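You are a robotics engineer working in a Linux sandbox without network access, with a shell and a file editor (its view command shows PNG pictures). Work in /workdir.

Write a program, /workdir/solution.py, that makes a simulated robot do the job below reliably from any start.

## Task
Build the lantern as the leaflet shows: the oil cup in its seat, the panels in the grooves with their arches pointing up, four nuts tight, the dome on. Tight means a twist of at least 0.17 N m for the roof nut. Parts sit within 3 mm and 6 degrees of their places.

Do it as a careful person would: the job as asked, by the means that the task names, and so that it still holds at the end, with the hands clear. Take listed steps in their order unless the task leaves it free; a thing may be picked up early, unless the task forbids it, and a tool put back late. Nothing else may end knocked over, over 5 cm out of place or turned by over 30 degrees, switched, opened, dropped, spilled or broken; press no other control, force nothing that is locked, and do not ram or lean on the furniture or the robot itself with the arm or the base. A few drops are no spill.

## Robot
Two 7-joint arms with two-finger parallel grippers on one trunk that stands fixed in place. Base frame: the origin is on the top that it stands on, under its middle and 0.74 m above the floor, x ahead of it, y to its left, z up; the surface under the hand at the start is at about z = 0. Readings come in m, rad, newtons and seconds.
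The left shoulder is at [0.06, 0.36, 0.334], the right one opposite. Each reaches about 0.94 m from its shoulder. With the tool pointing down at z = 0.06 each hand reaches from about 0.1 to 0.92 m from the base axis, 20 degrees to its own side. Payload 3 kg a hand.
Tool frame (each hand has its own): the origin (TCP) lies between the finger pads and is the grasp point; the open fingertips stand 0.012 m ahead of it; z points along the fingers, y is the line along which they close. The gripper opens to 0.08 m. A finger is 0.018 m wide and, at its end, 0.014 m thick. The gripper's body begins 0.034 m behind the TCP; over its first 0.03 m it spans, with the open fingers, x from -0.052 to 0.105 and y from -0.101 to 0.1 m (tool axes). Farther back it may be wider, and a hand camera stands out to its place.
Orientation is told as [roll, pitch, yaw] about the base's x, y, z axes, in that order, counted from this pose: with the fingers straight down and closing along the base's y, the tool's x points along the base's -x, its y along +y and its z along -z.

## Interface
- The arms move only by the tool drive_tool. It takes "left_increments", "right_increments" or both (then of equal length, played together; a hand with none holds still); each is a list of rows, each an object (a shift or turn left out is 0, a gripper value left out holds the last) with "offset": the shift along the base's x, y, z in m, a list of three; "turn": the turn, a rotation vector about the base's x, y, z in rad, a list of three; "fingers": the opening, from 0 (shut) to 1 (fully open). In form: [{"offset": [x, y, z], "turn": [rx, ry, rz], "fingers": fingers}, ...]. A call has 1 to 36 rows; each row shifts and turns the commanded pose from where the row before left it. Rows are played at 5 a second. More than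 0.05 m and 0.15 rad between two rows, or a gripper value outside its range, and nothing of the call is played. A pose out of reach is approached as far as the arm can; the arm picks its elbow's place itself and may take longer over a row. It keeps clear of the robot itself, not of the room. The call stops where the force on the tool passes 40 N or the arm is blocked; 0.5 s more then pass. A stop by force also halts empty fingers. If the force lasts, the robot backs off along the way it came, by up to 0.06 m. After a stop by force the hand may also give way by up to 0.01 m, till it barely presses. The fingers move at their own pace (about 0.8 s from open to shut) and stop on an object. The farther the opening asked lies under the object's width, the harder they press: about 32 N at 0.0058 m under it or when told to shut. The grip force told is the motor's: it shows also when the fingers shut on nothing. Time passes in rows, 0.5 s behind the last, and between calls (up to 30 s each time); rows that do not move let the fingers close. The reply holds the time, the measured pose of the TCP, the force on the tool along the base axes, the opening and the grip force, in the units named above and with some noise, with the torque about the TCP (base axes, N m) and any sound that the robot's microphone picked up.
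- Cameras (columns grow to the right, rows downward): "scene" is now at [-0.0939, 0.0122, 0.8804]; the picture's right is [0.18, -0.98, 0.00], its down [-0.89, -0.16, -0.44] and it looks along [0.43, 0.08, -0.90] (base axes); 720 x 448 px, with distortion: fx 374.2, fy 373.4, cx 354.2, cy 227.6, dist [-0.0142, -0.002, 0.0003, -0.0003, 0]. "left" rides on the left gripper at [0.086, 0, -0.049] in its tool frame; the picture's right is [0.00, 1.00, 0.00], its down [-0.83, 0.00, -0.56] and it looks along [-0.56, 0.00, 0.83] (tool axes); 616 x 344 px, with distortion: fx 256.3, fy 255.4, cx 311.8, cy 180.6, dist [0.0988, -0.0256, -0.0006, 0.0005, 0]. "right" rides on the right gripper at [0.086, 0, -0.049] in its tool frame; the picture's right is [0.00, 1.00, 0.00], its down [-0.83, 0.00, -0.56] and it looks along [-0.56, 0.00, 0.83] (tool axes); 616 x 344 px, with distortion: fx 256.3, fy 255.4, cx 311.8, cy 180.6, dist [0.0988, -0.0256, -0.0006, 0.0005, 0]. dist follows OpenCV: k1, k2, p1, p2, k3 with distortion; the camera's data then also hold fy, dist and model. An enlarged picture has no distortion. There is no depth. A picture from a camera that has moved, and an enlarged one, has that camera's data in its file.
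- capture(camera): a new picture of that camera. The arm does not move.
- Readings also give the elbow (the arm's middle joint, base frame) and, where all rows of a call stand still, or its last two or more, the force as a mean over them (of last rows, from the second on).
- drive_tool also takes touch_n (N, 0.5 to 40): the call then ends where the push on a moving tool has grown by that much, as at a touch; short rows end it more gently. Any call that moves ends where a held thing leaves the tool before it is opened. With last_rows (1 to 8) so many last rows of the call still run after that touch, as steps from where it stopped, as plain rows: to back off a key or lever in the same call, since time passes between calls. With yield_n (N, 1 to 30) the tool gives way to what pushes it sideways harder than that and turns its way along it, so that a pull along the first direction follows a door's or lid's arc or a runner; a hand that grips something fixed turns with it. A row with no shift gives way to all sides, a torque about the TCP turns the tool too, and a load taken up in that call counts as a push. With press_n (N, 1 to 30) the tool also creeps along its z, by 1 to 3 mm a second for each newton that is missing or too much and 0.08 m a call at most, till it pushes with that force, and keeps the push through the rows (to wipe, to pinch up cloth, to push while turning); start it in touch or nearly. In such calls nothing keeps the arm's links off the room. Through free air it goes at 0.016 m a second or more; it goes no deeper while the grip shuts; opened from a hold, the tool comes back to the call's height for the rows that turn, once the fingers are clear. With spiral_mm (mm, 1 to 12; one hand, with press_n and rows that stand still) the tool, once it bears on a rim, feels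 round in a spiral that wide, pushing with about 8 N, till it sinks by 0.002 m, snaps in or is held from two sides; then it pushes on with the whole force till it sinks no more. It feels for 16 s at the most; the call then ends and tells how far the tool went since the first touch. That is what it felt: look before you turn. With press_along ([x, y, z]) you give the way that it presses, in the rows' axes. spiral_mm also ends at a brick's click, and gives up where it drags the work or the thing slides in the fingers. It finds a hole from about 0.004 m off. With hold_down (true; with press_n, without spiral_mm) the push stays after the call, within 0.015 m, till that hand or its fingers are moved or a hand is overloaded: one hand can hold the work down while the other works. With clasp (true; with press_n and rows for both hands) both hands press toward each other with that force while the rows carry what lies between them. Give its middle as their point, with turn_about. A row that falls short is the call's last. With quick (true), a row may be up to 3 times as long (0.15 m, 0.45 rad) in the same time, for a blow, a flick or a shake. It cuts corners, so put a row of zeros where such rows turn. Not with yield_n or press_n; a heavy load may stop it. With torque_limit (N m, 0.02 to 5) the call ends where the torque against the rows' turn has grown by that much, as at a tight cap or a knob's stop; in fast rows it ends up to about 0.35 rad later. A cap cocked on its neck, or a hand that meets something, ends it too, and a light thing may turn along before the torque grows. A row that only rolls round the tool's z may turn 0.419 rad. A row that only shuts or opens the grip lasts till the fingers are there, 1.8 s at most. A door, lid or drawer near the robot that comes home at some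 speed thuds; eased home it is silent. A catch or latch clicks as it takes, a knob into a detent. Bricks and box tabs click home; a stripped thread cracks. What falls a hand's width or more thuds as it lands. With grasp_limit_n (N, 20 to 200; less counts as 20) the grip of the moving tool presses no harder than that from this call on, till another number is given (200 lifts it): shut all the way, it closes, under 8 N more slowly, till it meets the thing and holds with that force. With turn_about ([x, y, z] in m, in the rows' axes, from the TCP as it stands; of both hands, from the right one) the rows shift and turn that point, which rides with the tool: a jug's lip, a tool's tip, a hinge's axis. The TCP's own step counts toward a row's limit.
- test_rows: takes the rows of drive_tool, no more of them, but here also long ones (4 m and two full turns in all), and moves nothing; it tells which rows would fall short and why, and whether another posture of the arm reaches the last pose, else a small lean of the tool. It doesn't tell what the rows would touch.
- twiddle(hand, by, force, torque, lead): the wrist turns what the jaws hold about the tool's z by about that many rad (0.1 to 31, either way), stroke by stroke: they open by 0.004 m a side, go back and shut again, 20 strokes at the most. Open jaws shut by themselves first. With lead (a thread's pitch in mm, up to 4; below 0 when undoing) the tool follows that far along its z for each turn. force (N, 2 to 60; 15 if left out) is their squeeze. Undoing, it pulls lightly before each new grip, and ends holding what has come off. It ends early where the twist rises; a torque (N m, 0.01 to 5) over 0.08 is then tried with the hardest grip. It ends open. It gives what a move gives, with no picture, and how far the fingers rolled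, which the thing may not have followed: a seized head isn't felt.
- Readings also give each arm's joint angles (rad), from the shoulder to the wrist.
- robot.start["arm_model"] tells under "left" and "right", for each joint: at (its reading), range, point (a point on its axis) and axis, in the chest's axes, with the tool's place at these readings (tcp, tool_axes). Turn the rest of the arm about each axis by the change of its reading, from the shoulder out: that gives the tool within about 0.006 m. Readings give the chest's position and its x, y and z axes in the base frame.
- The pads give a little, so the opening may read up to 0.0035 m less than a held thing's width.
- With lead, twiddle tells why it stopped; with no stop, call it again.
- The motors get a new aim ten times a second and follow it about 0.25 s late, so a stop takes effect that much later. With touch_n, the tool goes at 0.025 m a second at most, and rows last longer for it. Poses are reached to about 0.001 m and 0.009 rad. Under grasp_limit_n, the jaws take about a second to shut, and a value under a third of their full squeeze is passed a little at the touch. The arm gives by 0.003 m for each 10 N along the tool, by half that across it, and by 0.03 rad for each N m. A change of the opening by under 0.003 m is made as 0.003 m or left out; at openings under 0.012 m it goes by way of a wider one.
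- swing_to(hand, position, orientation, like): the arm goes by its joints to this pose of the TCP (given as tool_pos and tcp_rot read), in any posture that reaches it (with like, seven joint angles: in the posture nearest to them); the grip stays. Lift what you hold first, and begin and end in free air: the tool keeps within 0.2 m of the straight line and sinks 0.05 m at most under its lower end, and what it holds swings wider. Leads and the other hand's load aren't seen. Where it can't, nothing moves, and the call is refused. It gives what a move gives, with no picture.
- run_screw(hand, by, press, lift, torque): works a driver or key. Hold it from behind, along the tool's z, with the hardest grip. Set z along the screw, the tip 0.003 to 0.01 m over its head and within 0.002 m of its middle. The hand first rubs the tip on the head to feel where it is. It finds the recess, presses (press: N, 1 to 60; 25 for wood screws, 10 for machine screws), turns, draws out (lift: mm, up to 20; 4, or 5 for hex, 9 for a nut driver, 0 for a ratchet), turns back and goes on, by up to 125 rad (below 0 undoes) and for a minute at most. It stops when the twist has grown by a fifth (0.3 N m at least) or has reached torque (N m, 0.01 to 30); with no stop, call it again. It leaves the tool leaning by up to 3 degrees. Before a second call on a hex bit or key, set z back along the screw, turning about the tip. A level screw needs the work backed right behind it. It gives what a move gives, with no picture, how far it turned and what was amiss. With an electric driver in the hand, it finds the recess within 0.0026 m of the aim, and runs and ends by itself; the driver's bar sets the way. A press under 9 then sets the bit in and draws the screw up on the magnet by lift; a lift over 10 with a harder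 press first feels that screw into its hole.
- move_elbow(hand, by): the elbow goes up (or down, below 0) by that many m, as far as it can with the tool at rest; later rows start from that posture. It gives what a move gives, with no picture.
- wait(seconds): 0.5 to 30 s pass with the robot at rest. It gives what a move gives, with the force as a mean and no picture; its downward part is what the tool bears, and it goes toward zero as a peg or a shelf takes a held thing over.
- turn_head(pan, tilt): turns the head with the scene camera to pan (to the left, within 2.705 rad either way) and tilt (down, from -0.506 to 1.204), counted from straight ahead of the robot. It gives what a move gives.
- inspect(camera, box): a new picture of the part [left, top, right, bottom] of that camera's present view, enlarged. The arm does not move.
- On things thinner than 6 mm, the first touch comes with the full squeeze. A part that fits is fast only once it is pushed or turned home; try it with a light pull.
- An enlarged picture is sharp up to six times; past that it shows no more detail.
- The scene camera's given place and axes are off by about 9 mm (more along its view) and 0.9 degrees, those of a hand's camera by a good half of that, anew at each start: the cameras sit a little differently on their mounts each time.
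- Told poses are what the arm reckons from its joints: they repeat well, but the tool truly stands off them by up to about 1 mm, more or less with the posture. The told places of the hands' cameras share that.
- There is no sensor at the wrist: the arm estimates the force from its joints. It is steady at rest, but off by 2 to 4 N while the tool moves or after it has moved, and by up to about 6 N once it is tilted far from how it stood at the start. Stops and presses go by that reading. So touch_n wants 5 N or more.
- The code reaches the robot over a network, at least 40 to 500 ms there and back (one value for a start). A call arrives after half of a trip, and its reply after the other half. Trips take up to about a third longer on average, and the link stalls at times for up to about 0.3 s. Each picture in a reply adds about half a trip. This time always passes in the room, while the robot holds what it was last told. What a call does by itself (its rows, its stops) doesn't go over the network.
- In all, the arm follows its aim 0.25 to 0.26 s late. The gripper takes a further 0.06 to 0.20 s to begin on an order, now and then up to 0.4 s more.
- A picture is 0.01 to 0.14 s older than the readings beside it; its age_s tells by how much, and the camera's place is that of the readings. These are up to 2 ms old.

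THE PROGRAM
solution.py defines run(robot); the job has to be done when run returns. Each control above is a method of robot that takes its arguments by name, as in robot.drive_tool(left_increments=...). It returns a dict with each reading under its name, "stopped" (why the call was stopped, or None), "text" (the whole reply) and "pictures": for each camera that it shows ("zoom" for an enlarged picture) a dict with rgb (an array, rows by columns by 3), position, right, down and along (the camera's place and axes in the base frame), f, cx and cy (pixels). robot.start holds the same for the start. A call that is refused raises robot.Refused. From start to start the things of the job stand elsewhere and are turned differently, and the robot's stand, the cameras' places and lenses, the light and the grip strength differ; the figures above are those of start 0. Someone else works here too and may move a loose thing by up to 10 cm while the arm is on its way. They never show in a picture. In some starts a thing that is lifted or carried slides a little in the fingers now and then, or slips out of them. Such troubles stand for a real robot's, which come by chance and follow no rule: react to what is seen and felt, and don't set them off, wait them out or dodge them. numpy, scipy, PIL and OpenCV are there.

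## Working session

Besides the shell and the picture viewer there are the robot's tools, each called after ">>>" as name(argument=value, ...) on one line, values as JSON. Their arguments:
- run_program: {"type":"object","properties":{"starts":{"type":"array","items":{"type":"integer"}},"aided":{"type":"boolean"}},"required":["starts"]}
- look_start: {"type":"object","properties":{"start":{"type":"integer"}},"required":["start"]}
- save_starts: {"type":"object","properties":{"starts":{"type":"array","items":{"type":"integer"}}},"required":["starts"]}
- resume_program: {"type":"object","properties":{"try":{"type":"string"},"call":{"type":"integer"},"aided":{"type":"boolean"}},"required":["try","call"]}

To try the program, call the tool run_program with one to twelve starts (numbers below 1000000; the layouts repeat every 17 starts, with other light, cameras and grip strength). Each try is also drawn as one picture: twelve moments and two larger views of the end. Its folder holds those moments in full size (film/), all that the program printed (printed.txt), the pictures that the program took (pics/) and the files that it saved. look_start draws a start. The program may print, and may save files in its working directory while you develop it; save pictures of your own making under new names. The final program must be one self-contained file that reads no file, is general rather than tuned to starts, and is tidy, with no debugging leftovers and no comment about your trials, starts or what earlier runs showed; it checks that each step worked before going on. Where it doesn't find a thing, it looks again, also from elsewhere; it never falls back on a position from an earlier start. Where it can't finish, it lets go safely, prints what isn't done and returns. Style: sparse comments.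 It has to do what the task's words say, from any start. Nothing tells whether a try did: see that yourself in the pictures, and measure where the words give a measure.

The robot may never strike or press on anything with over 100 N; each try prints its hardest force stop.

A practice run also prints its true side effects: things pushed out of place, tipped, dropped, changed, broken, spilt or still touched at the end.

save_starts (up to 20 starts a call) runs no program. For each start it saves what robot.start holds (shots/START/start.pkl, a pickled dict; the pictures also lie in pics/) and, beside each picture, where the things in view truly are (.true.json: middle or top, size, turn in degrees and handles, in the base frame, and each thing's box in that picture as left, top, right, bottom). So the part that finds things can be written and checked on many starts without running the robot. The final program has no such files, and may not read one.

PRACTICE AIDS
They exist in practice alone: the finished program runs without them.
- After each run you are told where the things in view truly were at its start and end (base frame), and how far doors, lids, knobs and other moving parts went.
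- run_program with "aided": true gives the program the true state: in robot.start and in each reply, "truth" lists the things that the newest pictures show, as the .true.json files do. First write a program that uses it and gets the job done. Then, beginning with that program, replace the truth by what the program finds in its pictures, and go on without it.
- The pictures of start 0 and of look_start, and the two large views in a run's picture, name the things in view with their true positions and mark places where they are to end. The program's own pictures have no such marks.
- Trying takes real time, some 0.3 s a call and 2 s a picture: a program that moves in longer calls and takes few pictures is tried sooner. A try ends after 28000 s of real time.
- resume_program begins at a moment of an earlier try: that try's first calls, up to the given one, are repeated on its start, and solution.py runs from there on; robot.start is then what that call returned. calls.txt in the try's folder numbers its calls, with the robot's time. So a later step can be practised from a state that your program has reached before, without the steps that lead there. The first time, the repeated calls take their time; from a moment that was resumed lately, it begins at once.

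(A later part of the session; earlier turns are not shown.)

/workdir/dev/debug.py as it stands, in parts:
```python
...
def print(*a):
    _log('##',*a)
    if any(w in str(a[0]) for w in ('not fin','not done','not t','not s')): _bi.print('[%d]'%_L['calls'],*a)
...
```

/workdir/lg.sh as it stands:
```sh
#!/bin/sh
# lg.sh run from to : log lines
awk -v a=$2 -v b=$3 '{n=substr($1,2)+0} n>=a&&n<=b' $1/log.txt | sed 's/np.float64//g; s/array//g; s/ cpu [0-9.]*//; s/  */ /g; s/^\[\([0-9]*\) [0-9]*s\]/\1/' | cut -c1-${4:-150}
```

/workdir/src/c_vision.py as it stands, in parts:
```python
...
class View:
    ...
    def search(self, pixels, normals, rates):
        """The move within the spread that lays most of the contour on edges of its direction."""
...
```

```bash
cd /workdir; cat src/g_job.py
```

```text
# ---------------------------------------------------------------- the job

STROKE = 0.835
EASY = 2.5
# How high over its seat a part first meets the lantern.
ENTRY = {'cup': 0.005, 'post': 0.011, 'panel': 0.092, 'roof': 0.012, 'nut': 0.009, 'dome': 0.007}
# How far over its seat it may be let go.
HOME = {'cup': 0.003, 'post': 0.005, 'panel': 0.02, 'roof': 0.005, 'nut': 0.0076, 'dome': 0.004}


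class Job(Handler):
    def __init__(self, robot):
        super().__init__(robot)
        self.racks = [Thing('post rack'), Thing('panel rack')]
        self.parts = [Thing('cup'), *self.racks[0].load, *self.racks[1].load, Thing('roof'),
                      *[Thing('nut') for _ in range(4)], Thing('dome')]
        self.done, self.slack, self.leaning, self.panels_checked = set(), set(), set(), False

    def mounted(self, kind):
        return [part for part in self.base.load if part.kind == kind]

    def settled(self, part):
        if part.holder is not self.base or part in self.slack | self.leaning or part.kind == 'post' and part in self.unsure:
            return False
        ways, angles = gap(part.place, np.array(PLACES[part.kind]))
        return np.any(np.all(np.abs(ways) < [0.007, 0.007, 0.003], 1) & (norm(angles, axis=1) < 0.5))

    def vacancies(self, part):
        """The places on the base that are left for a part, as seats, and how far the hand turns there.

        A post that no hand brings in the right way round may go in otherwise and be turned afterwards.
        """
        spins = SPINS['post'] if part.kind == 'post' and part.holder is not self.base else [SAME]
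        options = [(place @ turn, 3 * bool(k)) for k, turn in enumerate(spins)
                   for place in vacant(PLACES[part.kind], self.base, part)]
        return ([place for place, _ in options], [(self.base.pose @ place, cost) for place, cost in options],
                STROKE * (part.kind == 'nut'))

    # ------------------------------------------------------------ making ready

    def rehearse(self, site, rated, ignored=()):
        """Thinks the build through with the base at a site; tells the sum of the costs that rated gives the parts."""
        saved, missing = [(thing, thing.holder, thing.place) for thing in [self.base, *self.parts]], self.cell.missing
        self.cell.missing = [*missing, *ignored]
        self.base.attach(None, site)
        total = 0.
        for part in self.parts:
            if part.holder is not self.base and np.isfinite(total):
                places, *goal = self.vacancies(part)
                plan = rated(part, *goal)
                total += plan.cost
                part.attach(self.base, places[plan.seat])
        for thing, holder, place in saved:
            thing.attach(holder, place)
        self.cell.missing = missing
        return total

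    def effort(self, part, seats, sweep):
        """What a part costs at its best seat; a loose one could be moved first, so its own place doesn't count."""
        pinch = MOUNTING[part.kind][0]
        if part.holder in self.racks:
            return self.choose(part, MOUNTING[part.kind][:-1], seats, sweep)
        grasps = pinch.poses[::24 if part.kind in ROUND else 1]
        costs = np.min([self.placings(arm, part, pinch, grasps, seats, sweep)[0] for arm in self.cell.arms], (0, 1))
        return Plan(costs.min(), costs.argmin())

    def pull(self, way):
        """The cheapest plan to pull the base this way by its ring, and the loose parts that lie in its track."""
        base, loose, best = self.base, self.loose(), Plan()
        track = placed(np.array([shift(*way * part) @ base.pose for part in np.linspace(0, 1, 15)]), filling(base))
        room = distance(track, self.cell.boxes([base, *loose]) + self.cell.columns).min(1)
        tools = shift(*base.pose[:3, 3]) @ spin(z=heading(way) + np.pi / 2) @ RING.poses
        paths = np.stack([shift(*way * part + [0, 0, up * RING.hover]) @ tools
                          for part, up in ((1, 1), (1, 0), (0.5, 0), (0, 0), (0, 1))], 1)
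        for arm in self.cell.arms if room.min() > min(room[0] - 0.002, 0.02) else ():
            costs, postures = arm.rate(paths, RING.opening, [base, *loose])
            costs += 1.2 * tilt_of(tools)
            if costs.min() < best.cost:
                best = Plan(costs.min(), 0, arm, RING, inv(base.pose) @ tools[costs.argmin()], postures[costs.argmin()])
        return best, [part for part in loose if distance(track, part.boxes()).min() < 0.02
                      or best.arm and distance(placed(paths[:, 1:4], hand_balls(0.04)), part.boxes()).min() < 0.02]

    def site_base(self):
        """Pulls the base toward the middle of the table if there is no room to work where it stands."""
        base, options = self.base, []
        if np.isfinite(self.rehearse(base.pose, self.effort, self.loose())):
            return
        inward = heading(MIDDLE - base.pose[:2, 3])
        for length, angle in product((0.07, 0.13, 0.2, 0.28), (-60, -30, 0, 30, 60)):
            way = length * spin(z=inward + angle * DEG)[:3, 0]
            plan, blockers = self.pull(way)
            if plan.arm and (length < 0.2 or len(options) < 3):
                cost = self.rehearse(shift(*way) @ base.pose, self.effort, self.loose())
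                print('site', way, cost, plan.cost, len(blockers))
                if np.isfinite(cost):
                    options.append((cost + plan.cost + 3 * len(blockers) + 10 * length, way, plan, blockers))
        for _, way, plan, blockers in sorted(options, key=lambda option: option[0]):
            self.reserved = [(shift(*way * part) @ base.pose, LANTERN) for part in np.linspace(0, 1, 6)]
            if all(self.make_room(part) for part in blockers):
                self.drag(plan, way)
                break
        self.reserved = []

    def drag(self, plan, way):
        arm, base = plan.arm, self.base
        self.approach(base, plan)
        self.reach(base, plan)
        arm.grip(RING.width)
        arm.go(shift(*way) @ arm.pose, step=0.008)
        arm.pinch = RING
        self.release(arm, base, None, shift(*way) @ base.pose)
        self.locate(arm, arm.look(cloud([base]), 0.02), base, 0.014)

    def prepare(self, part):
        """Stands a nut up, and moves a part that the lantern would hem in; False if no hand gets at it yet."""
        def rated(other, *goal):
            return self.choose(part, MOUNTING[part.kind], *goal) if other is part else Plan(0)

        return upright(part) and self.rehearse(self.base.pose, rated) < EASY or self.make_room(part) and upright(part)

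    def make_ready(self):
        self.persist(self.site_base)
        waiting = [part for part in self.loose() if part.kind != 'cup']
        for _ in range(3):
            waiting = [part for part in waiting if not self.persist(self.prepare, part)]

    # ------------------------------------------------------------ mounting

    def guides(self, part, place):
        """The mounted parts that a part goes into or onto."""
        if part.kind in ('nut', 'dome'):
            return self.mounted('roof')
        posts = sorted(self.mounted('post'), key=lambda post: norm((post.place - place)[:2, 3]))
        return posts[:{'panel': 2, 'roof': 4}.get(part.kind, 0)]

    def seat(self, part, place):
        """Where a part belongs, going by its guides."""
        pose, guides = self.base.pose @ place, self.guides(part, place)
        if part.kind == 'panel':
            a, b = (min(apply(post.pose, GROOVE_TOPS), key=lambda top: norm(top - pose[:3, 3])) for post in guides)
            return shift(*(a + b)[:2] / 2, pose[2, 3]) @ spin(z=heading((b - a) * np.sign((b - a) @ pose[:3, 0])))
        if part.kind == 'roof':
            pose[:2, 3] = np.mean([(post.pose @ shift(z=0.115))[:2, 3] for post in guides], 0)
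        elif guides:
            roof = guides[0]
            pose = roof.pose @ inv(min(PLACES['roof'], key=lambda ideal: norm(ideal - roof.place))) @ place
        return pose

    def sight(self, arm, part, place):
        """Measures the held part and its seat, first in a wide picture, then in a close one."""
        view = arm.look(cloud(self.base.family() + [part]))
        self.measure_held(arm, view, part)
        self.locate(arm, view, self.base, 0.006)
        seat, points = self.seat(part, place), cloud([part])
        points = points[points[:, 2] < points[:, 2].min() + 0.05]
        view = arm.look(np.vstack([points, seat[:3, 3] + [0, 0, ENTRY[part.kind]]]), 0.025)
        self.measure_held(arm, view, part, SLIDES[:1])
        if not self.mounted('roof'):
            view.fit(self.base, seat, [0.002, 0.002, 0, 0, 0, 0.005], self.cell.known())
        if part.kind != 'roof':
            for guide in self.guides(part, place):
                self.refine(view, guide)

    def twist(self, arm, nut, angle, **options):
        arm.drive([{'turn': [0, 0, angle / 12]}] * 12, turn_about=gap(arm.pose, nut.pose)[0].tolist(), **options)

    def feel(self, arm):
        arm.drive([{}] * 3, press_n=8, press_along=[0, 0, -1], spiral_mm=4)

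    def insert(self, arm, part, place):
        """Lowers the held part into its seat, or starts a nut on its stud; on a rim it feels for the way in."""
        short = arm.pinch.short
        entry = ENTRY[part.kind] - short

        def aim(height):
            return shift(z=short + height) @ self.seat(part, place) @ inv(part.place)

        def left():
            return gap(aim(0), arm.pose)[0][2]

        view = arm.look(cloud(self.base.family() + [part]))
        self.measure_held(arm, view, part)
        self.locate(arm, view, self.base, 0.012)
        arm.go(aim(entry + 0.03), step=0.03)
        for _ in range(3):
            arm.go(aim(entry + 0.012), step=0.004, touch=10)
            self.sight(arm, part, place)
            for height in (0.008, 0.005, 0.002):
                if arm.go(aim(entry + height), touch=10):
                    break
            if part.kind == 'nut':
                arm.go(aim(0.004), step=0.002, touch=6)
                self.twist(arm, part, -2 * STROKE, press_n=5, press_along=[0, 0, -1])
            elif part.kind == 'panel':
                if arm.go(aim(entry - 0.008), step=0.002, touch=6):
                    self.feel(arm)
                if 0 < left() < entry - 0.004:
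                    arm.go(aim(0), step=0.005, touch=8)
            elif arm.go(aim(-0.004), step=0.002, touch=6) and left() > HOME[part.kind] - 0.0005:
                print(part.kind, 'left', (gap(aim(0), arm.pose)[0] / MM).round(1), arm.reading('contact_force'))
                self.feel(arm)
                print(part.kind, 'felt', (gap(aim(0), arm.pose)[0] / MM).round(1), arm.reading('contact_force'))
            print(part.kind, 'left', (gap(aim(0), arm.pose)[0] / MM).round(1), arm.reading('contact_force'))
            self.check_hold(arm, part)
            if left() < HOME[part.kind]:
                return
            if part.kind == 'nut':
                self.twist(arm, part, 2 * STROKE)
            if not self.withdraw(arm, entry + 0.012 - left()):
                return
        if part.kind == 'roof':
            self.doubt_posts()
        raise Trouble(f'the {part.kind} does not go into its place')

    def withdraw(self, arm, height):
        """Lifts a hand; False if what it holds is fast."""
        arm.rise(0.002)
        return not arm.rise(max(height - 0.002, 0.002), step=0.003, touch=12)

    def screw(self, arm, nut, place):
        """Runs a nut that has just been started down in quick strokes, then twists it till the wrist feels it tight."""
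        end = shift(*nut.pose[:2, 3], place[2, 3] + 0.0195) @ spin(z=heading(-arm.pose[:3, 0])) @ FINGERS_DOWN
        forth = [{'fingers': 0}] + [{'turn': [0, 0, -STROKE / 2]}] * 4
        back = [{'fingers': 0.39}] + [{'turn': [0, 0, STROKE / 2]}] * 4
        started = nut.holder is arm
        arm.grip(0.031)
        nut.attach(self.base, place)
        self.slack.add(nut)
        arm.go(end)
        for _ in range(6 * started):
            if arm.drive((back + forth) * 3) or arm.opening < 0.02:
                break
        # A weak grip slips before the higher twist is reached.
        if self.tighten(arm, end, 0.19, 24) and (self.tighten(arm, end, 0.27, 3) or self.tighten(arm, end, 0.19, 2)):
            self.slack.remove(nut)

    def tighten(self, arm, end, torque, rounds):
        for _ in range(rounds):
            arm.grip(0.031)
            arm.go(end @ spin(z=-2 * STROKE))
            stopped = self.cell.call('twiddle', hand=arm.name, by=2 * STROKE, lead=1, torque=torque, force=40)['stopped']
            print('twiddle', stopped)
            if stopped and ('twist' in stopped or 'nothing' in stopped):
                return 'twist' in stopped
        return False

    def corner_plan(self, part, pinch):
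        """The cheapest plan to reach down to a mounted post or nut with room to turn the hand both ways."""
        seats, plans = [(part.pose @ yaw, 0) for yaw in turns(24)], []
        for arm in self.cell.arms:
            costs, postures = self.placings(arm, part, pinch, pinch.poses[:1], seats, STROKE)
            plans.append(Plan(costs.min(), 0, arm, pinch, pinch.poses[costs.argmin()], postures[0, costs.argmin()]))
        plan = min(plans, key=lambda plan: plan.cost)
        if np.isinf(plan.cost):
            raise Trouble(f'no hand reaches the {part.kind} on the lantern')
        return plan

    def return_to(self, nut):
        """Brings an open hand down round a nut that is on its stud, and tells which hand that is."""
        plan = self.corner_plan(nut, MOUNTING['nut'][0])
        self.approach(nut, plan)
        self.reach(nut, plan)
        plan.arm.pinch = plan.pinch
        plan.arm.go(plan.arm.pose @ spin(z=STROKE))
        return plan.arm

    def plumb(self, post):
        """The pose of a mounted post if it stood straight."""
        places = [place @ turn for place in PLACES['post'] for turn in SPINS['post']]
        return self.base.pose @ min(places, key=lambda place: norm(place - post.place))

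    def leans(self, view, post):
        """Whether a post is seen to lean so far that it will not right itself."""
        before, seat, supports = post.pose, self.plumb(post), []
        for play in (0.015, 0.1):
            post.move(seat)
            supports.append(view.fit(post, seat, [0.001, 0.001, 0, play, play, 0.07], self.cell.known()))
        far = post.pose[2, 2] < np.cos(2 * DEG)
        post.move(before)
        return far and supports[1] > max(supports[0] + 0.1, 0.55)

    def doubt_posts(self):
        self.leaning = set(self.mounted('post'))
        self.done -= self.leaning
        self.panels_checked = False

    def straighten(self, post):
        """Sets a mounted post upright by closing the fingers on its stud from two sides."""
        post.move(self.plumb(post))
        plan = self.corner_plan(post, BY_STUD)
        arm = plan.arm
        self.hover(post, plan)
        self.reach(post, plan)
        for angle in (-45, 45, -45):
            arm.go(post.pose @ plan.grasp @ spin(z=angle * DEG))
            arm.grip(0)
            caught = abs(arm.opening - BY_STUD.width) < 0.002
            arm.grip(BY_STUD.opening)
        arm.rise(0.06, step=0.02)
        if not caught:
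            raise Trouble('the fingers did not close well on the stud')
        self.leaning.remove(post)

    def check_panels(self):
        """Looks at the panels from several sides while they can still be put right."""
        supports = {panel: [] for panel in self.mounted('panel')}
        for view in self.cell.look_round(self.base.pose[:3, 3]):
            view.fit(self.base, self.base.pose, [0.006, 0.006, 0, 0, 0, 0.07], self.cell.known())
            for panel in supports:
                before = panel.pose
                if abs(apply(inv(before), view.pose[:3, 3])[1]) > 0.03:
                    supports[panel].append(self.refine(view, panel))
                    panel.move(before)
        print('panels', [np.round(s, 2) for s in supports.values()])
        self.panels_checked = True
        for panel in supports:
            if max(supports[panel], default=1) < 0.6:
                self.done.remove(panel)
                self.mislay(panel)

    def verify(self, arm, part):
        """Looks whether a part that was let go sits in its place, or has stuck on its way down."""
        view = arm.look(cloud(self.base.family()), 0.015)
        self.locate(arm, view, self.base, 0.012)
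        seat = part.pose
        tried = [(self.refine(view, part), part.pose)]
        for height in np.arange(0.007, 0.01 + arm.pinch.short, 0.008):
            part.move(shift(z=height) @ seat)
            tried.append((view.fit(part, seat, [0.0003, 0.0003, 0.004, 0, 0, 0], self.cell.known()) - 0.1, part.pose))
        support, pose = max(tried, key=lambda entry: entry[0])
        part.move(pose)
        if part.kind in MARKS and any(self.leans(view, post) for post in self.mounted('post')):
            self.doubt_posts()
        if support < (0.55 if part.kind == 'panel' else 0.3):
            self.lose(part, f'the {part.kind} is not seen in its place')

    def mount(self, part):
        """One step toward having a part in its place."""
        places, seats, sweep = self.vacancies(part)
        self.panels_checked &= part.kind != 'panel'
        if part.kind == 'nut' and part.holder is self.base:
            arm, place = self.return_to(part), min(places, key=lambda place: norm((place - part.place)[:3, 3]))
        else:
            if not self.hand_of(part):
                plan = self.choose(part, MOUNTING[part.kind], seats, sweep)
                if not plan.arm:
                    return self.free(part)
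                self.approach(part, plan)
                if self.settled(part):
                    return
                self.take(part, plan)
            arm = part.holder
            place = places[self.carry(arm, part, seats, sweep)]
            self.insert(arm, part, place @ spin(z=sweep))
        if part.kind == 'nut':
            self.screw(arm, part, place)
        self.release(arm, part, self.base, inv(self.base.pose) @ self.seat(part, place))
        self.verify(arm, part)

    def free(self, part):
        """Moves a part that no hand can mount from where it is, or else what is in its way."""
        if not (self.make_room(part) or self.clear_round(part) or not part.holder and self.rake(part)):
            raise Trouble(f'no hand can bring the {part.kind} to its place')

    # ------------------------------------------------------------ putting things right

    def berths(self, part):
        """Holders and places that a part may have come to sit in."""
        berths = [(rack, slot) for rack in self.racks if RACKED[rack.kind][0] == part.kind
                  for slot in vacant(RACKED[rack.kind][1], rack, part)]
        if all(other.holder is self.base or other.kind == part.kind for other in self.parts[:self.parts.index(part)]):
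            places = {(*place[:2, 3].round(3),): place for place in self.vacancies(part)[0]}
            berths += [(self.base, place) for place in places.values()]
        return berths

    def review(self, views):
        """Corrects the places of the things that these views show, in case they were knocked."""
        for thing, view in product(self.cell.standing(), views):
            if thing.holder is None and view.shows(view.project(cloud(thing.family()))).mean() > 0.7:
                before, turn = thing.pose, 0.15 * (not upright(thing) or thing.kind not in ROUND)
                still = view.fit(thing, before, [0.001, 0.001, 0, 0, 0, 0], self.cell.known())
                axes = shift(*cloud([thing]).mean(0))
                if view.fit(thing, axes, [0.014, 0.014, 0, 0, 0, turn], self.cell.known()) < max(still + 0.1, 0.4):
                    thing.move(before)

    def dock(self, part):
        """Gives a part to the holder that it is seen to sit in; False if there is none."""
        flips = MARKS[part.kind][1] if part.kind in MARKS else [SAME]
        for (holder, place), flip in product(self.berths(part), flips):
            seat, racked = holder.pose @ place, holder in self.racks
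            pose = max((part.pose @ flip @ turn for turn in SPINS[part.kind]), key=lambda pose: pose[:3, 0] @ seat[:3, 0])
            way, turn = gap(seat, pose)
            proud = np.clip(way[2], 0, 0.007) * (part.kind == 'nut')
            if norm(way - [0, 0, proud]) < (0.005 if racked else 0.003) and norm(turn) < (0.33 if racked else 0.14):
                self.cell.things.remove(part)
                part.attach(holder, inv(holder.pose) @ pose if racked else shift(z=proud) @ place)
                if part.kind == 'nut':
                    self.slack.add(part)
                # The jolt that has tipped one post in its rack may have tipped them all.
                if part.kind == 'post' and racked and norm(turn[:2]) > 0.08:
                    for other in set(holder.load) - self.unsure:
                        self.mislay(other)
                return True
        return False

    def seek(self, part):
        """Finds a part that has fallen or has been moved."""
        cell, best = self.cell, (0.45, None, None)
        for spot in cell.clues(part):
            views = cell.look_round(spot)
            if not views:
                continue
            self.review(views)
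            search = Search(views, part, cell.known())
            seats = [holder.pose @ place for holder, place in self.berths(part)]
            seats = [seat for seat in seats if norm(seat[:2, 3] - spot[:2]) < 0.1]
            poses = [(shift(z=up) @ seat, 0.001, 0.1) for seat in seats for up in (0, 0.006)[:1 + (part.kind == 'nut')]]
            poses += [(search.likeliest(seat @ LEANS), 0.002, 0.08) for seat in seats if part.kind in MARKS]
            for pose, play, bonus in poses + [(pose, 0.002, 0) for pose in search.candidates(spot, cell.boxes())]:
                merit = search.merit(pose, play) + bonus
                apart = [cloud([part]).mean(0) - cloud([other]).mean(0) for other in cell.known() if other.kind == part.kind]
                if merit > best[0] and all(norm(way) > 0.012 for way in apart):
                    best = merit, part.pose, search
            if best[0] > 0.65:
                break
        _, pose, search = best
        if search is None:
            raise Trouble(f'the {part.kind} is nowhere to be seen')
        part.move(pose)
        points = apply(pose, search.points + search.middle)
        sunk = height(points, cell.boxes()) - points[:, 2]
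        cell.missing.remove(part)
        if not self.dock(part):
            if part.kind in MARKS:
                turn_right_way(search.views, part, cell.known())
            rest = resting(part)
            part.move(shift(z=sunk[sunk < 0.006].max(initial=0)) @ part.pose if rest is None else rest)

    def lift_clear(self, arm):
        """Raises a hand with its part, or without it if that is gone or fast."""
        low = arm.pose[2, 3] < 0.2
        for thing in list(arm.load):
            arm.grip(0)
            if arm.opening < 0.001 or low and not self.withdraw(arm, 0.02):
                self.mislay(thing)
        if not arm.load and arm.reading('grasp_force') > 5:
            arm.grip(arm.opening + 0.008)
        if low:
            arm.rise(min(0.1, 0.22 - arm.pose[2, 3]), step=0.02)
        if not arm.load:
            arm.grip(0.08)

    def recover(self, keep):
        """Lifts the hands clear, puts down what they should not keep, and finds what is missing."""
        cell = self.cell
        for arm in cell.arms:
            self.lift_clear(arm)
            arm.patience -= 1
            for thing in list(arm.load):
                if thing is not keep or arm.patience < 0 or not self.holds(arm):
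                    self.put_away(arm, thing)
        if not set(cell.missing) <= set(self.parts):
            cell.find()
        while cell.missing:
            if cell.missing[0] not in self.parts:
                raise Trouble(f'the {cell.missing[0].kind} is nowhere to be seen')
            self.seek(cell.missing[0])

    def persist(self, action, *arguments):
        """Tries an action till it meets no trouble, putting things right in between."""
        for attempt in range(12):
            try:
                if attempt or self.cell.missing:
                    self.recover(self.due() if action == self.advance else None)
                return action(*arguments)
            except Trouble as trouble:
                print('trouble:', trouble)
        raise Trouble('too many troubles in one step')

    def due(self):
        """The first part, in the leaflet's order, that is not done."""
        return next((part for part in self.parts if part not in self.done), None)

    def advance(self):
        part = self.due()
        if self.settled(part):
            self.done.add(part)
        elif part in self.leaning and part.holder is self.base:
            self.straighten(part)
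        elif part.kind == 'roof' and not self.panels_checked:
            self.check_panels()
        else:
            self.mount(part)

    def build(self):
        steps = dict.fromkeys(self.parts, 0)
        while self.due():
            steps[self.due()] += 1
            if steps[self.due()] > 14:
                raise Trouble(f'the {self.due().kind} could not be mounted')
            self.persist(self.advance)

    def leave(self):
        """Puts down what the hands hold and takes them away."""
        self.cell.missing = []
        for arm in self.cell.arms:
            try:
                self.lift_clear(arm)
                for thing in list(arm.load):
                    self.put_away(arm, thing)
                arm.park()
            except Trouble as trouble:
                print(f'the {arm.name} hand stays where it is:', trouble)


def run(robot):
    job = Job(robot)
    try:
        job.cell.survey([job.base, *job.racks, *[part for part in job.parts if not part.holder]])
        job.make_ready()
        job.build()
    except Trouble as trouble:
        print('not finished:', trouble)
    job.leave()
    for part in job.parts:
        if not job.settled(part):
            loose = part.kind == 'nut' and part.holder is job.base
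            print(f'not done: a {part.kind} is not', 'tight' if loose else 'in its place')
```

```bash
cd /workdir; ./lg.sh runs/044_start75 410 470 | cut -c1-200; ./lg.sh runs/044_start77 570 590 | cut -c1-220; ls runs/044_start76
```

```text
410 fit v410 panel rack 0.90 mv [2.5 0.2 0. ] [ 0. 0. -0.2] 
412 fit v412 panel 0.79 mv [ 0.6 -0.7 -0. ] [-0.7 2.3 0. ] err [ 0.8 -1.1 -0.6] 0.1 tilt 2.4/2
412 take panel 
420 insert right panel 
421 fit v421 panel* 0.90 mv [ 0.2 0.6 -0. ] [ 0.4 -0.2 -0.1] err [ 0.4 -1.9 -0.3] -0.4 tilt 0.4/0
421 fit v421 panel* 0.86 mv [ 0. -0. 2.6] [-0. -0. 0.] err [ 0.3 -2.2 -0.7] -0.3 tilt 0.1/0
421 fit v421 panel* 0.89 mv [ 0.1 0.2 -0. ] [ 0.1 -0.1 -0.1] err [ 0.4 -2.1 -0.7] -0.4 tilt 0.2/0
421 fit v421 panel* 0.70 mv [ 0. -0. 2.7] [-0. -0. 0.] err [ 0.3 -2.2 -8.6] -0.3 tilt 0.1/0
421 fit v421 panel* 0.75 mv [-0. 0. 0.] [-0. -0.1 -0. ] err [ 0.3 -2.2 -8.6] -0.3 tilt 0.1/0
421 fit v421 panel* 0.61 mv [ 0. -0. 1.5] [-0. -0. 0.] err [ 0.3 -2.2 -17.8] -0.3 tilt 0.1/0
421 fit v421 panel* 0.64 mv [-0. 0.1 -0. ] [ 0.1 -0. -0.1] err [ 0.3 -2.1 -17.8] -0.4 tilt 0.1/0
421 fit v421 panel* 0.86 mv [-0.1 -0.4 -0. ] [-0. -0. 0.] err [ 0.2 -2.6 -0.3] -0.3 tilt 0.1/0
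421 fit v421 panel* 0.89 mv [ 0.1 0.3 -0. ] [ 0.2 -0.1 -0.1] err [ 0.2 -2.4 -0.3] -0.4 tilt 0.2/0
421 fit v421 base 0.74 mv [-0. -1.1 0. ] [0. 0. 0.2] err [ 1. -1. 0.] -0.0 tilt 0.0/0
422 ## FAULT panel [ 442. -280. 136.]
423 HEARD drive_tool thud
424 ## trouble: the held thing left the tool (injected)
424 recover panel
428 seek panel
445 fit v441 base 0.70 mv [-0. 1.2 0. ] [0. 0. 0.] err [1. 0.2 0. ] -0.0 tilt 0.0/0
445 fit v441 base 0.70 mv [-0.1 0. 0. ] [ 0. 0. -0.1] err [0.9 0.2 0. ] -0.1 tilt 0.0/0
445 fit v443 base 0.73 mv [-0.1 0.8 0. ] [0. 0. 0.] err [ 0.9 -0.2 0. ] -0.0 tilt 0.0/0
445 fit v443 base 0.73 mv [0. 0. 0.] [0. 0. 0.2] err [ 1. -0.2 0. ] 0.2 tilt 0.0/0
445 fit v445 base 0.69 mv [-0.3 1. 0. ] [0. 0. 0.] err [0.7 0. 0. ] -0.0 tilt 0.0/0
445 fit v445 base 0.70 mv [-0.1 -0. -0. ] [0. 0. 0.2] err [0.7 0. 0. ] 0.2 tilt 0.0/0
445 fit v441 roof 0.58 mv [1.1 1.7 0. ] [0. 0. 0.] err [-1.2 0.6 0. ] -0.0 tilt 0.0/0
445 fit v441 roof 0.63 mv [ 0.9 0.7 -0. ] [ 0. 0. -0.2] err [-0.3 1.3 0. ] -0.2 tilt 0.0/0
445 fit v443 roof 0.61 mv [2. 0.6 0. ] [0. 0. 0.] err [-0.3 -0.5 0. ] -0.0 tilt 0.0/0
445 fit v443 roof 0.64 mv [1. 1.8 0. ] [0. 0. 0.] err [0.7 1.3 0. ] 0.0 tilt 0.0/0
445 fit v441 nut 0.77 mv [0.3 0.4 0. ] [0. 0. 0.] err [-0.2 0.9 -0.3] 0.0 tilt 0.0/0
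445 fit v441 nut 0.80 mv [0.4 0.2 0. ] [0. 0. 0.] err [ 0.2 1. -0.3] 0.0 tilt 0.0/0
445 fit v441 nut 0.72 mv [0.5 0.4 0. ] [ 0. 0. -0.] err [-0.7 0.2 -0.3] 0.0 tilt 0.0/0
445 fit v441 nut 0.77 mv [0.8 0. 0. ] [0. 0. 0.] err [ 0.1 0.2 -0.3] 0.0 tilt 0.0/0
445 fit v441 nut 0.80 mv [ 0.5 -0.2 0. ] [0. 0. 0.] err [-0.6 0.3 -0.3] 0.0 tilt 0.0/0
445 fit v441 nut 0.86 mv [ 0.8 -0.6 0. ] [0. 0. 0.] err [ 0.2 -0.3 -0.3] 0.0 tilt 0.0/0
445 fit v443 nut 0.78 mv [ 1.1 -0.5 0. ] [0. 0. 0.] err [-0. 0. -0.3] 0.0 tilt 0.0/0
445 fit v443 nut 0.88 mv [ 0.5 -0.6 0. ] [0. 0. 0.] err [ 0.5 -0.6 -0.3] 0.0 tilt 0.0/0
445 fit v441 dome 0.64 mv [-1.3 0.6 0. ] [0. 0. 0.] err [0.2 0. 0. ] 0.0 tilt 0.0/0
445 fit v441 dome 0.67 mv [-0.6 0.1 0. ] [0. 0. 0.] err [-0.4 0.1 0. ] 0.0 tilt 0.0/0
445 fit v445 dome 0.69 mv [-1.3 -0.3 0. ] [0. 0. 0.] err [ 0.2 -0.8 0. ] 0.0 tilt 0.0/0
445 fit v445 dome 0.72 mv [-0.4 -0.2 0. ] [0. 0. 0.] err [-0.2 -1. 0. ] 0.0 tilt 0.0/0
445 candidates (([ 0.47, -0.27, 0.01]), [441, 443, 445])
445 merit 0.59 (0.54 0.09) [ 442. -280. 58.] tilt 1 err [ 0.3 -2.3 -0.8] 0.2 tilt 0.8/0
445 merit -0.14 (0.12 -0.52) [ 414. -229. 58.] tilt 1 err [-27.5 48.8 -0.6] -89.8 tilt 0.6/0
445 merit -0.17 (0.08 -0.50) [ 392. -308. 58.] tilt 0 err [-50.3 -30.5 -0.7] 89.8 tilt 0.1/0
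445 merit 0.59 (0.55 0.09) [ 443. -281. 58.] tilt 2 err [ 1.2 -2.5 -0.8] 0.2 tilt 1.9/0
445 merit 0.06 (0.18 -0.24) [ 411. -241. 57.] tilt 13 err [-30.5 37.3 -2.2] 89.6 tilt 12.8/0
445 merit -0.02 (0.11 -0.28) [ 397. -298. 57.] tilt 13 err [-45.4 -20.3 -1.6] 89.7 tilt 13.2/0
445 merit 0.40 (0.35 0.10) [ 562. -322. 66.] tilt 14 err [120.5 -44.5 7.4] 24.5 tilt 13.6/0
445 merit 0.37 (0.32 0.10) [ 562. -324. 67.] tilt 13 err [120.1 -46.1 7.9] 23.4 tilt 13.0/0
445 merit 0.40 (0.39 0.03) [ 561. -311. 68.] tilt 12 err [119.4 -33.5 8.6] 21.5 tilt 11.9/0
445 merit 0.45 (0.38 0.13) [ 564. -324. 63.] tilt 165 err [122.1 -46. 3.9] 25.2 tilt 164.7/0
445 merit 0.67 (0.63 0.09) [ 444. -272. 58.] tilt 180 err [ 2.3 5.9 -1.2] 0.1 tilt 179.7/0
445 merit 0.54 (0.50 0.08) [ 443. -270. 59.] tilt 177 err [ 0.9 8.5 -0.2] 1.4 tilt 176.7/0
445 merit 0.48 (0.45 0.06) [ 435. -271. 59.] tilt 169 err [-6.6 7. -0.4] 0.1 tilt 169.1/0
445 merit 0.49 (0.45 0.09) [ 442. -280. 54.] tilt 175 err [ 0.2 -2.1 -5.4] -2.3 tilt 174.6/0
445 merit 0.66 (0.62 0.08) [ 440. -284. 58.] tilt 179 err [-2.1 -6.2 -1.1] -0.3 tilt 178.8/0
445 merit 0.63 (0.58 0.09) [ 445. -275. 58.] tilt 177 err [ 2.8 2.8 -1. ] 0.7 tilt 177.3/0
445 merit 0.45 (0.41 0.09) [ 442. -281. 55.] tilt 4 err [ 0.1 -3.4 -4.5] -1.7 tilt 3.9/0
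445 merit 0.44 (0.40 0.08) [ 442. -281. 55.] tilt 3 err [-0.1 -3.1 -4. ] -1.0 tilt 3.2/0
445 choose ('panel', 0.86, 'right', ([ 0.98, 0.71, 0.02, 1.39, -0.02, 1.05, -0.86]), 'pinch 0 tilt 0')
445 approach panel 
448 fit v448 panel rack 0.90 mv [ 0.1 0.4 -0. ] [0. 0. 0.3] 
450 fit v450 panel 0.78 mv [ 0.3 -0.8 -0. ] [-0.7 2.4 -0.2] err [ 1. -1.1 -0.6] 0.1 tilt 2.5/3
450 take panel 
456 ## FAULT panel [457. 252. 112.]
457 HEARD drive_tool thud
458 ## trouble: the held thing left the tool (injected)
458 recover panel
463 seek panel
574 fit v570 base 0.79 mv [1.3 1.1 0. ] [0. 0. 0.] err [0.6 0.7 0. ] -0.3 tilt 0.0/0
574 fit v570 panel 0.81 mv [-0.4 -0.2 -0. ] [-0.1 0.2 0.2] err [ 0.1 -0.3 -0.5] -0.5 tilt 0.1/0
574 fit v570 panel 0.85 mv [0.1 0. 0. ] [-0.1 0.1 -0.2] err [ 0.6 0.7 -0.5] -0.5 tilt 0.1/0
574 fit v570 panel 0.87 mv [ 0. -0. -0.] [ 0. 0. -0.1] err [-0.5 0.7 -0.5] 0.1 tilt 0.5/0
574 fit v572 base 0.78 mv [-1.1 0.8 0. ] [0. 0. 0.3] err [-0.5 1.4 0. ] -0.0 tilt 0.0/0
574 fit v572 panel 0.91 mv [0. 0. 0.] [ 0. -0.1 0.2] err [-0.8 0.8 -0.5] -0.3 tilt 0.2/0
574 fit v572 panel 0.91 mv [ 0.3 -0.7 0. ] [-0.4 -0.2 -0.6] err [-0.4 0.8 -0.5] 0.4 tilt 0.5/0
574 fit v572 panel 0.83 mv [-0.1 0.1 0. ] [ 0.1 0. -0. ] err [-1.5 1.7 -0.5] 0.5 tilt 0.5/0
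574 fit v574 base 0.76 mv [-0.4 -2.1 0. ] [ 0. 0. -0.1] err [-0.9 -0.6 0. ] -0.2 tilt 0.0/0
574 fit v574 panel 0.84 mv [-0. -0. -0.] [ 0.1 -0.1 0.2] err [-1.2 -1.4 -0.5] -0.4 tilt 0.3/0
574 fit v574 panel 0.89 mv [-0. 0.1 -0. ] [-0. -0. -0.5] err [-0.9 -0.9 -0.5] 0.4 tilt 0.1/0
574 fit v574 panel 0.77 mv [-0.2 -0.1 -0. ] [-0.1 0.2 -0.2] err [-1. -0.7 -0.5] -0.4 tilt 0.0/0
574 ## panels [([0.81, 0.91, 0.84]), ([0.91, 0.89]), ([0.85, 0.77]), ([0.87, 0.83])]
574 choose ('roof', 1.02, 'left', ([ 1.23, 0.05, -0.05, 2.71, 0.01, 0.59, -3.13]), 'pinch 0 tilt 12')
574 approach roof 
577 fit v577 roof 0.85 mv [ 1.6 -0.8 0. ] [0. 0. 0.] err [-0.2 -0.2 0. ] -0.6 tilt 0.0/0
579 fit v579 roof 0.78 mv [-0.1 -0.1 -0. ] [0. 0. 0.] err [-0.2 -0.3 0. ] -0.6 tilt 0.0/0
579 take roof 
582 STOP drive_tool stopped in row 1 (left hand): the force on the tool passed its limit at 40 N (the readings are from after the stop); the commanded
587 insert left roof 
588 fit v588 roof* 0.68 mv [-0.1 -0.1 0. ] [ 0.1 0.1 -0. ] err [1.6 1.1 0.1] -0.5 tilt 0.2/0
588 fit v588 roof* 0.65 mv [-0. 0. 3.] [-0. 0. 0.] err [1.7 1.2 0.1] -0.5 tilt 0.2/0
588 fit v588 roof* 0.69 mv [-0.2 -0.1 0. ] [ 0.1 0.1 -0. ] err [1.6 1.1 0.1] -0.5 tilt 0.2/0
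588 fit v588 roof* 0.27 mv [ 0. -0. -3.7] [-0. 0. 0.] err [ 1.7 1.2 -14.6] -0.5 tilt 0.2/0
588 fit v588 roof* 0.27 mv [ 0.1 -0.3 0. ] [-0. -0. 0.] err [ 1.8 0.9 -14.6] -0.5 tilt 0.2/0
588 fit v588 roof* 0.27 mv [-0. 0. 4.2] [-0. 0. 0.] err [ 1.7 1.2 -14.7] -0.5 tilt 0.2/0
588 fit v588 roof* 0.27 mv [-0.1 -0.3 0. ] [-0. -0. 0.] err [ 1.7 0.9 -14.7] -0.5 tilt 0.2/0
588 fit v588 roof* 0.67 mv [-0.1 -0. -0. ] [-0. 0. 0.] err [1.6 1.2 0.1] -0.5 tilt 0.2/0
588 fit v588 roof* 0.69 mv [-0. -0. 0.] [ 0.1 0.1 -0. ] err [1.6 1.1 0.1] -0.5 tilt 0.2/0
588 fit v588 base 0.74 mv [ 2.4 1.4 -0. ] [0. 0. 0.1] err [1.5 0.8 0. ] -0.0 tilt 0.0/0
calls.txt
film
film.png
log.txt
pics
printed.txt
solution.py
states.txt
verbose.txt
views.pkl
```

```bash
cd /workdir; ./v.sh runs/044_start77 579 586 | cut -c1-700; cat v.sh lg.sh sum.sh
```

```text
[580] drive_tool {'left_increments': '1 rows sum [-0.15 -0.32 -6.06] [-0.12 -0.24 -0.21] []'} 
     tool_pos: [0.2021, 0.0263, 0.0339] | tcp_rot: [0.003, -0.211, 2.0] | contact_force: [-0.1, -0.9, 0.7] | wrist_torque: [0.23, -0.11, -0.04] | opening: 0.0741 | grasp_force: 0.0 | joint angles: [1.171, 0.274, -0.002, 2.674, 0.024, 0.405, -3.138] | left joints allow a turn about the tool's z of: [1.222, -5.934]
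[581] drive_tool {'left_increments': '4 rows sum [ -0.35   0.38 -14.4 ] [-0.01 -0.19 -0.21] []', 'touch_n': 7} 
     tool_pos: [0.2018, 0.027, 0.0192] | tcp_rot: [0.0, -0.206, 1.993] | contact_force: [0.4, -0.2, 0.9] | wrist_torque: [0.14, -0.1, -0.02] | opening: 0.0741 | grasp_force: 0.0 | joint angles: [1.169, 0.326, 0.0, 2.667, 0.014, 0.356, -3.135] | left joints allow a turn about the tool's z of: [1.222, -5.934]
[582] drive_tool {'left_increments': '1 rows sum [0 0 0] [0. 0. 0.] [0.0]'} 
     tool_pos: [0.2017, 0.027, 0.0206] | tcp_rot: [0.0, -0.206, 1.993] | contact_force: [0.5, -0.3, -2.4] | mean force: [0.24, 0.16, 3.16] | wrist_torque: [0.1, -0.04, -0.02] | opening: 0.0537 | grasp_force: 27.9 | joint angles: [1.169, 0.319, 0.0, 2.669, 0.014, 0.36, -3.135] | left joints allow a turn about the tool's z of: [1.222, -5.934] | stops so far: 1, the hardest at 40 N | stopped in row 1 (left hand): the force on the tool passed its limit at 40 N (the readings are from after the stop); the commanded pose is now the measured one
[583] drive_tool {'left_increments': '2 rows sum [0. 0. 4.] [0. 0. 0.] []'} 
     tool_pos: [0.202, 0.027, 0.0232] | tcp_rot: [0.0, -0.204, 1.993] | contact_force: [-1.9, -0.8, -4.1] | wrist_torque: [0.18, -0.21, -0.13] | opening: 0.0537 | grasp_force: 28.0 | joint angles: [1.168, 0.309, 0.0, 2.67, 0.012, 0.365, -3.133] | left joints allow a turn about the tool's z of: [1.222, -5.934] | stops so far: 1, the hardest at 40 N
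[584] drive_tool {'left_increments': '4 rows sum [ 0.  0. 16.] [0. 0. 0.] []'} 
     tool_pos: [0.2017, 0.0267, 0.0411] | tcp_rot: [0.0, -0.206, 1.993] | contact_force: [-1.1, -1.2, -4.8] | wrist_torque: [0.07, -0.05, -0.13] | opening: 0.0537 | grasp_force: 28.4 | joint angles: [1.162, 0.248, 0.005, 2.684, 0.007, 0.415, -3.129] | left joints allow a turn about the tool's z of: [1.222, -5.934] | stops so far: 1, the hardest at 40 N
[585] drive_tool {'left_increments': '2 rows sum [ 0.  0. 60.] [0. 0. 0.] []'} 
     tool_pos: [0.202, 0.0264, 0.1008] | tcp_rot: [0.0, -0.204, 1.993] | contact_force: [-0.4, -2.0, -4.7] | wrist_torque: [0.21, -0.04, -0.33] | opening: 0.0537 | grasp_force: 27.5 | joint angles: [1.145, 0.047, 0.023, 2.707, 0.005, 0.592, -3.129] | left joints allow a turn about the tool's z of: [0.524, -5.236] | stops so far: 1, the hardest at 40 N
[586] swing_to {'hand': 'left', 'position': [0.202, 0.026, 0.151], 'orientation': [0.0, -0.204, 1.991], 'like': [1.145, -0.105, 0.024, 2.701, 0.009, 0.75, -3.132]} 
     tool_pos: [0.2019, 0.0262, 0.1511] | tcp_rot: [0.0, -0.206, 1.993] | contact_force: [-0.5, -1.2, -5.6] | wrist_torque: [0.26, -0.04, -0.15] | opening: 0.0537 | grasp_force: 27.8 | joint angles: [1.138, -0.106, 0.031, 2.7, 0.012, 0.752, -3.131] | stops so far: 1, the hardest at 40 N
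#!/bin/sh
# v.sh run from to : compact replies
python3 - "$@" <<'P'
import sys,re
r,a,b=sys.argv[1],int(sys.argv[2]),int(sys.argv[3]); L=open(r+'/verbose.txt').read().split('\n')
for h,t in zip(L[::2],L[1::2]):
    n=int(h[1:h.index(']')])
    if a<=n<=b:
        arm='left' if 'left' in h else 'right'; o='right' if arm=='left' else 'left'
        parts=[p for p in t.strip().split(' | ') if not p.startswith((o+'_','chest','head','t:')) and 'elbow:' not in p and not p.startswith('truth')]
        print(h[:230]); print('    ',' | '.join(parts).replace(arm+'_','')[:900])
P
#!/bin/sh
# lg.sh run from to : log lines
awk -v a=$2 -v b=$3 '{n=substr($1,2)+0} n>=a&&n<=b' $1/log.txt | sed 's/np.float64//g; s/array//g; s/ cpu [0-9.]*//; s/  */ /g; s/^\[\([0-9]*\) [0-9]*s\]/\1/' | cut -c1-${4:-150}
#!/bin/sh
# sum.sh runs... : what was unusual
for r in "$@"; do echo "== $r"; python3 - $r <<'Q'
import sys,re
out=[];tw=0;last=None
for l in open(sys.argv[1]+'/log.txt'):
    m=re.match(r'\[(\d+) \d+s\] (.*)',l)
    if not m: continue
    n,t=m[1],m[2].replace('## ','')
    if t.startswith('twiddle'):
        tw+=1
        if 'None' not in t: out.append('T%d'%tw+('' if 'twist' in t else t)); tw=0
    elif ' left [' in t:
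        k=t.split()[0]; z=float(t.split('[')[1].split(']')[0].split()[2])
        if (k=='nut' and not 5<z<7) or (k!='nut' and abs(z)>1.5): out.append('%s:%s %.1f'%(n,k,z))
    elif ' felt [' in t: out.append('felt %s'%t.split('[')[1].split(']')[0].split()[2])
    elif t.startswith('site cost '): out.append(t[:14])
    elif t.startswith(('FAULT','seek','drag','lay_down','rake','fetch','return_to','straighten','doubt','clear_round','trouble','HEARD','REFUSED','END')) or (t.startswith('STOP') and 'twist' not in t and 'left the tool' not in t and 'it sank' not in t) or ('##' in l and 'not ' in t):
        t=t.replace('; the commanded pose is now the measured one','').replace('trouble: ','!')[:(16 if t.startswith('REF') else 90)]
        if t!=last: out.append(n+':'+t.strip())
        last=t
    elif t.startswith('approach'): last=None
print(' | '.join(out))
Q
done
```

```bash
cd /workdir; ./lg.sh runs/044_start76 920 955 | cut -c1-200 | head -60; grep -n "nut" runs/044_start76/log.txt | grep -E "^[0-9]+:(1[0-9][0-9]|2[0-4][0-9]) " | grep -vE "merit|fit" | cut -c1-160 | head -60
```

```text
922 ## nut left [ 1.2 -1.8 6.7] [-1.2 0.6 6. ]
922 screw left nut 
933 ## twiddle None
936 ## twiddle None
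939 ## twiddle None
942 ## twiddle None
945 STOP twiddle the twist at the wrist rose to the torque asked for
945 ## twiddle the twist at the wrist rose to the torque asked for
948 STOP twiddle the twist at the wrist rose to the torque asked for
948 ## twiddle the twist at the wrist rose to the torque asked for
948 release left nut base 
952 fit v952 base 0.66 mv [-0.1 -0.2 0. ] [0. 0. 0.8] err [ 0.1 -0.6 0. ] 0.2 tilt 0.0/0
952 fit v952 nut 0.81 mv [ 0. -0. 0.] [ 0. 0. -0.] err [-0.3 -1.3 -0.3] 0.0 tilt 0.0/0
952 fit v952 nut 0.83 mv [ 0.1 0.1 -6.7] [ 0. 0. -0.] err [-0.2 -1.2 -0. ] 0.0 tilt 0.0/0
952 choose ('nut', inf)
952 make_room nut
952 stand_up nut 
952 choose ('nut', 5.3)
952 lay_down nut 
952 choose ('nut', 5.3)
952 fetch nut 
952 choose ('nut', 5.3)
952 stand_up nut 
952 choose ('nut', inf)
952 lay_down nut 
952 choose ('nut', inf)
952 fetch nut 
952 choose ('nut', inf)
952 clear_round nut
952 rake nut
952 ## trouble: no hand can bring the nut to its place
952 recover nut
955 choose ('nut', inf)
955 make_room nut
955 stand_up nut 
955 choose ('nut', 5.3)
955 lay_down nut 
955 choose ('nut', 5.3)
955 fetch nut 
955 choose ('nut', 5.3)
955 stand_up nut 
955 choose ('nut', inf)
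955 lay_down nut 
955 choose ('nut', inf)
955 fetch nut 
955 choose ('nut', inf)
955 clear_round nut
955 rake nut
955 ## trouble: no hand can bring the nut to its place
955 recover nut
```

```bash
cd /workdir; cat > dev/roofgrips.py <<'E'
import re,glob,sys,numpy as np
kind=sys.argv[1]
for r in sorted(glob.glob('runs/0[3-9]*')):
    try: L=open(r+'/verbose.txt').read().split('\n'); log=open(r+'/log.txt').read()
    except: continue
    rec={}
    for h,t in zip(L[::2],L[1::2]): rec[int(h[1:h.index(']')])]=(h,t)
    for m in re.finditer(r'\[(\d+) \d+s\] take '+kind,log):
        n=int(m[1])
        try:
            h,t=rec[n+3]; arm='left' if 'left' in h else 'right'
            def g(t,k): return np.array(eval(re.search(arm+'_'+k+r': ([^|]*)',t)[1]))
            t0=rec[n+2][1]; rot=g(t,'tcp_rot'); tilt=np.degrees(np.arccos(np.cos(rot[0])*np.cos(rot[1])))
            print(r[5:],n,'tilt %.0f'%tilt,'z %.1f -> %.1f'%(g(t0,'tool_pos')[2]*1e3,g(t,'tool_pos')[2]*1e3),'fz',g(t0,'contact_force')[2],g(t,'contact_force')[2],g(t,'opening'),'STOP' if 'passed its limit' in t else '')
        except Exception as e: print(r,n,e)
E
python3 dev/roofgrips.py roof | tail -50; grep -l "passed its limit at [4-9][0-9]" runs/0[3-9]*/log.txt
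```

```text
032_start1 42 tilt 0 z 19.4 -> 19.3 fz -1.3 -0.6 0.0538 
032_start1 75 tilt 1 z 19.7 -> 19.8 fz -0.5 7.9 0.0538 
032_start3 384 tilt 0 z 19.6 -> 19.7 fz 1.7 4.8 0.0538 
032_start4 401 tilt 12 z 19.2 -> 21.0 fz -0.6 3.8 0.0538 
033_start2 500 tilt 0 z 19.5 -> 19.4 fz -0.2 -0.1 0.0538 
034_start0 494 tilt 0 z 19.0 -> 19.1 fz 0.7 0.2 0.0538 
034_start1 1277 tilt 0 z 19.3 -> 19.1 fz -3.7 -2.4 0.0538 
034_start14 395 tilt 0 z 19.4 -> 19.5 fz 2.1 1.5 0.0536 
034_start15 418 tilt 0 z 18.7 -> 19.5 fz 4.0 6.0 0.0536 
034_start6 757 tilt 12 z 19.2 -> 20.0 fz 2.6 3.6 0.0536 
034_start6 1037 tilt 12 z 19.7 -> 20.3 fz -1.0 5.4 0.0539 
034_start6 1318 tilt 12 z 19.5 -> 20.7 fz -0.1 -1.1 0.0539 
037_start52 413 tilt 0 z 19.4 -> 19.9 fz 2.6 4.8 0.0537 STOP
037_start53 425 tilt 0 z 18.6 -> 19.3 fz 0.5 0.9 0.0538 
037_start54 429 tilt 1 z 19.9 -> 19.9 fz 0.0 0.2 0.0539 
037_start55 412 tilt 12 z 20.2 -> 20.5 fz -0.6 6.4 0.0537 
037_start57 386 tilt 12 z 19.3 -> 20.5 fz 0.0 3.3 0.0539 
037_start59 668 tilt 0 z 19.1 -> 20.0 fz 0.1 2.5 0.0536 
039_start60 351 tilt 12 z 19.5 -> 20.4 fz -0.4 6.7 0.0535 STOP
039_start61 497 tilt 0 z 19.2 -> 19.4 fz -0.5 0.6 0.0538 
039_start62 430 tilt 0 z 19.6 -> 19.4 fz 1.2 1.2 0.0537 
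039_start63 508 tilt 0 z 19.7 -> 19.8 fz -0.6 -1.3 0.0537 
039_start64 476 tilt 0 z 18.9 -> 19.2 fz 3.0 2.2 0.0538 
039_start64 601 tilt 8 z 129.3 -> 130.3 fz 3.5 4.8 0.054 
039_start65 431 tilt 0 z 20.4 -> 20.5 fz 1.8 4.6 0.0538 
039_start66 393 tilt 0 z 19.9 -> 20.0 fz 0.1 0.5 0.0536 
039_start67 419 tilt 0 z 19.9 -> 20.3 fz 0.9 0.5 0.0536 
040_start64 714 tilt 0 z 19.7 -> 19.6 fz 2.1 3.6 0.0538 
041_start68 443 tilt 1 z 19.9 -> 19.8 fz 1.4 3.1 0.0535 
041_start69 500 tilt 0 z 19.4 -> 19.5 fz 0.8 0.4 0.0535 
041_start70 413 tilt 0 z 19.1 -> 19.2 fz 1.7 6.3 0.0538 
041_start71 387 tilt 0 z 19.9 -> 19.8 fz 1.1 0.5 0.0536 
041_start72 424 tilt 12 z 19.7 -> 20.6 fz 1.1 2.1 0.0536 
041_start73 424 tilt 0 z 19.0 -> 19.4 fz -1.8 0.2 0.0538 
041_start74 514 tilt 12 z 19.7 -> 20.9 fz 0.8 3.4 0.0538 
043_start64 659 tilt 0 z 19.4 -> 19.5 fz 1.7 1.2 0.054 
044_start75 611 tilt 0 z 19.5 -> 19.6 fz 0.4 0.4 0.0538 
044_start76 844 tilt 0 z 20.1 -> 20.1 fz 0.9 4.1 0.0536 
044_start76 881 tilt 0 z 19.1 -> 20.0 fz 1.0 9.0 0.0536 
044_start77 579 tilt 12 z 19.2 -> 20.6 fz 0.9 -2.4 0.0537 STOP
044_start78 651 tilt 0 z 18.9 -> 19.5 fz -0.2 -1.3 0.0539 
044_start78 687 tilt 0 z 19.6 -> 19.5 fz 0.9 3.5 0.0536 
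044_start78 720 tilt 0 z 19.9 -> 20.1 fz 1.5 0.1 0.0536 
runs/030_start9/log.txt
runs/032_start3/log.txt
runs/037_start52/log.txt
runs/039_start60/log.txt
runs/041_start74/log.txt
runs/044_start77/log.txt
```

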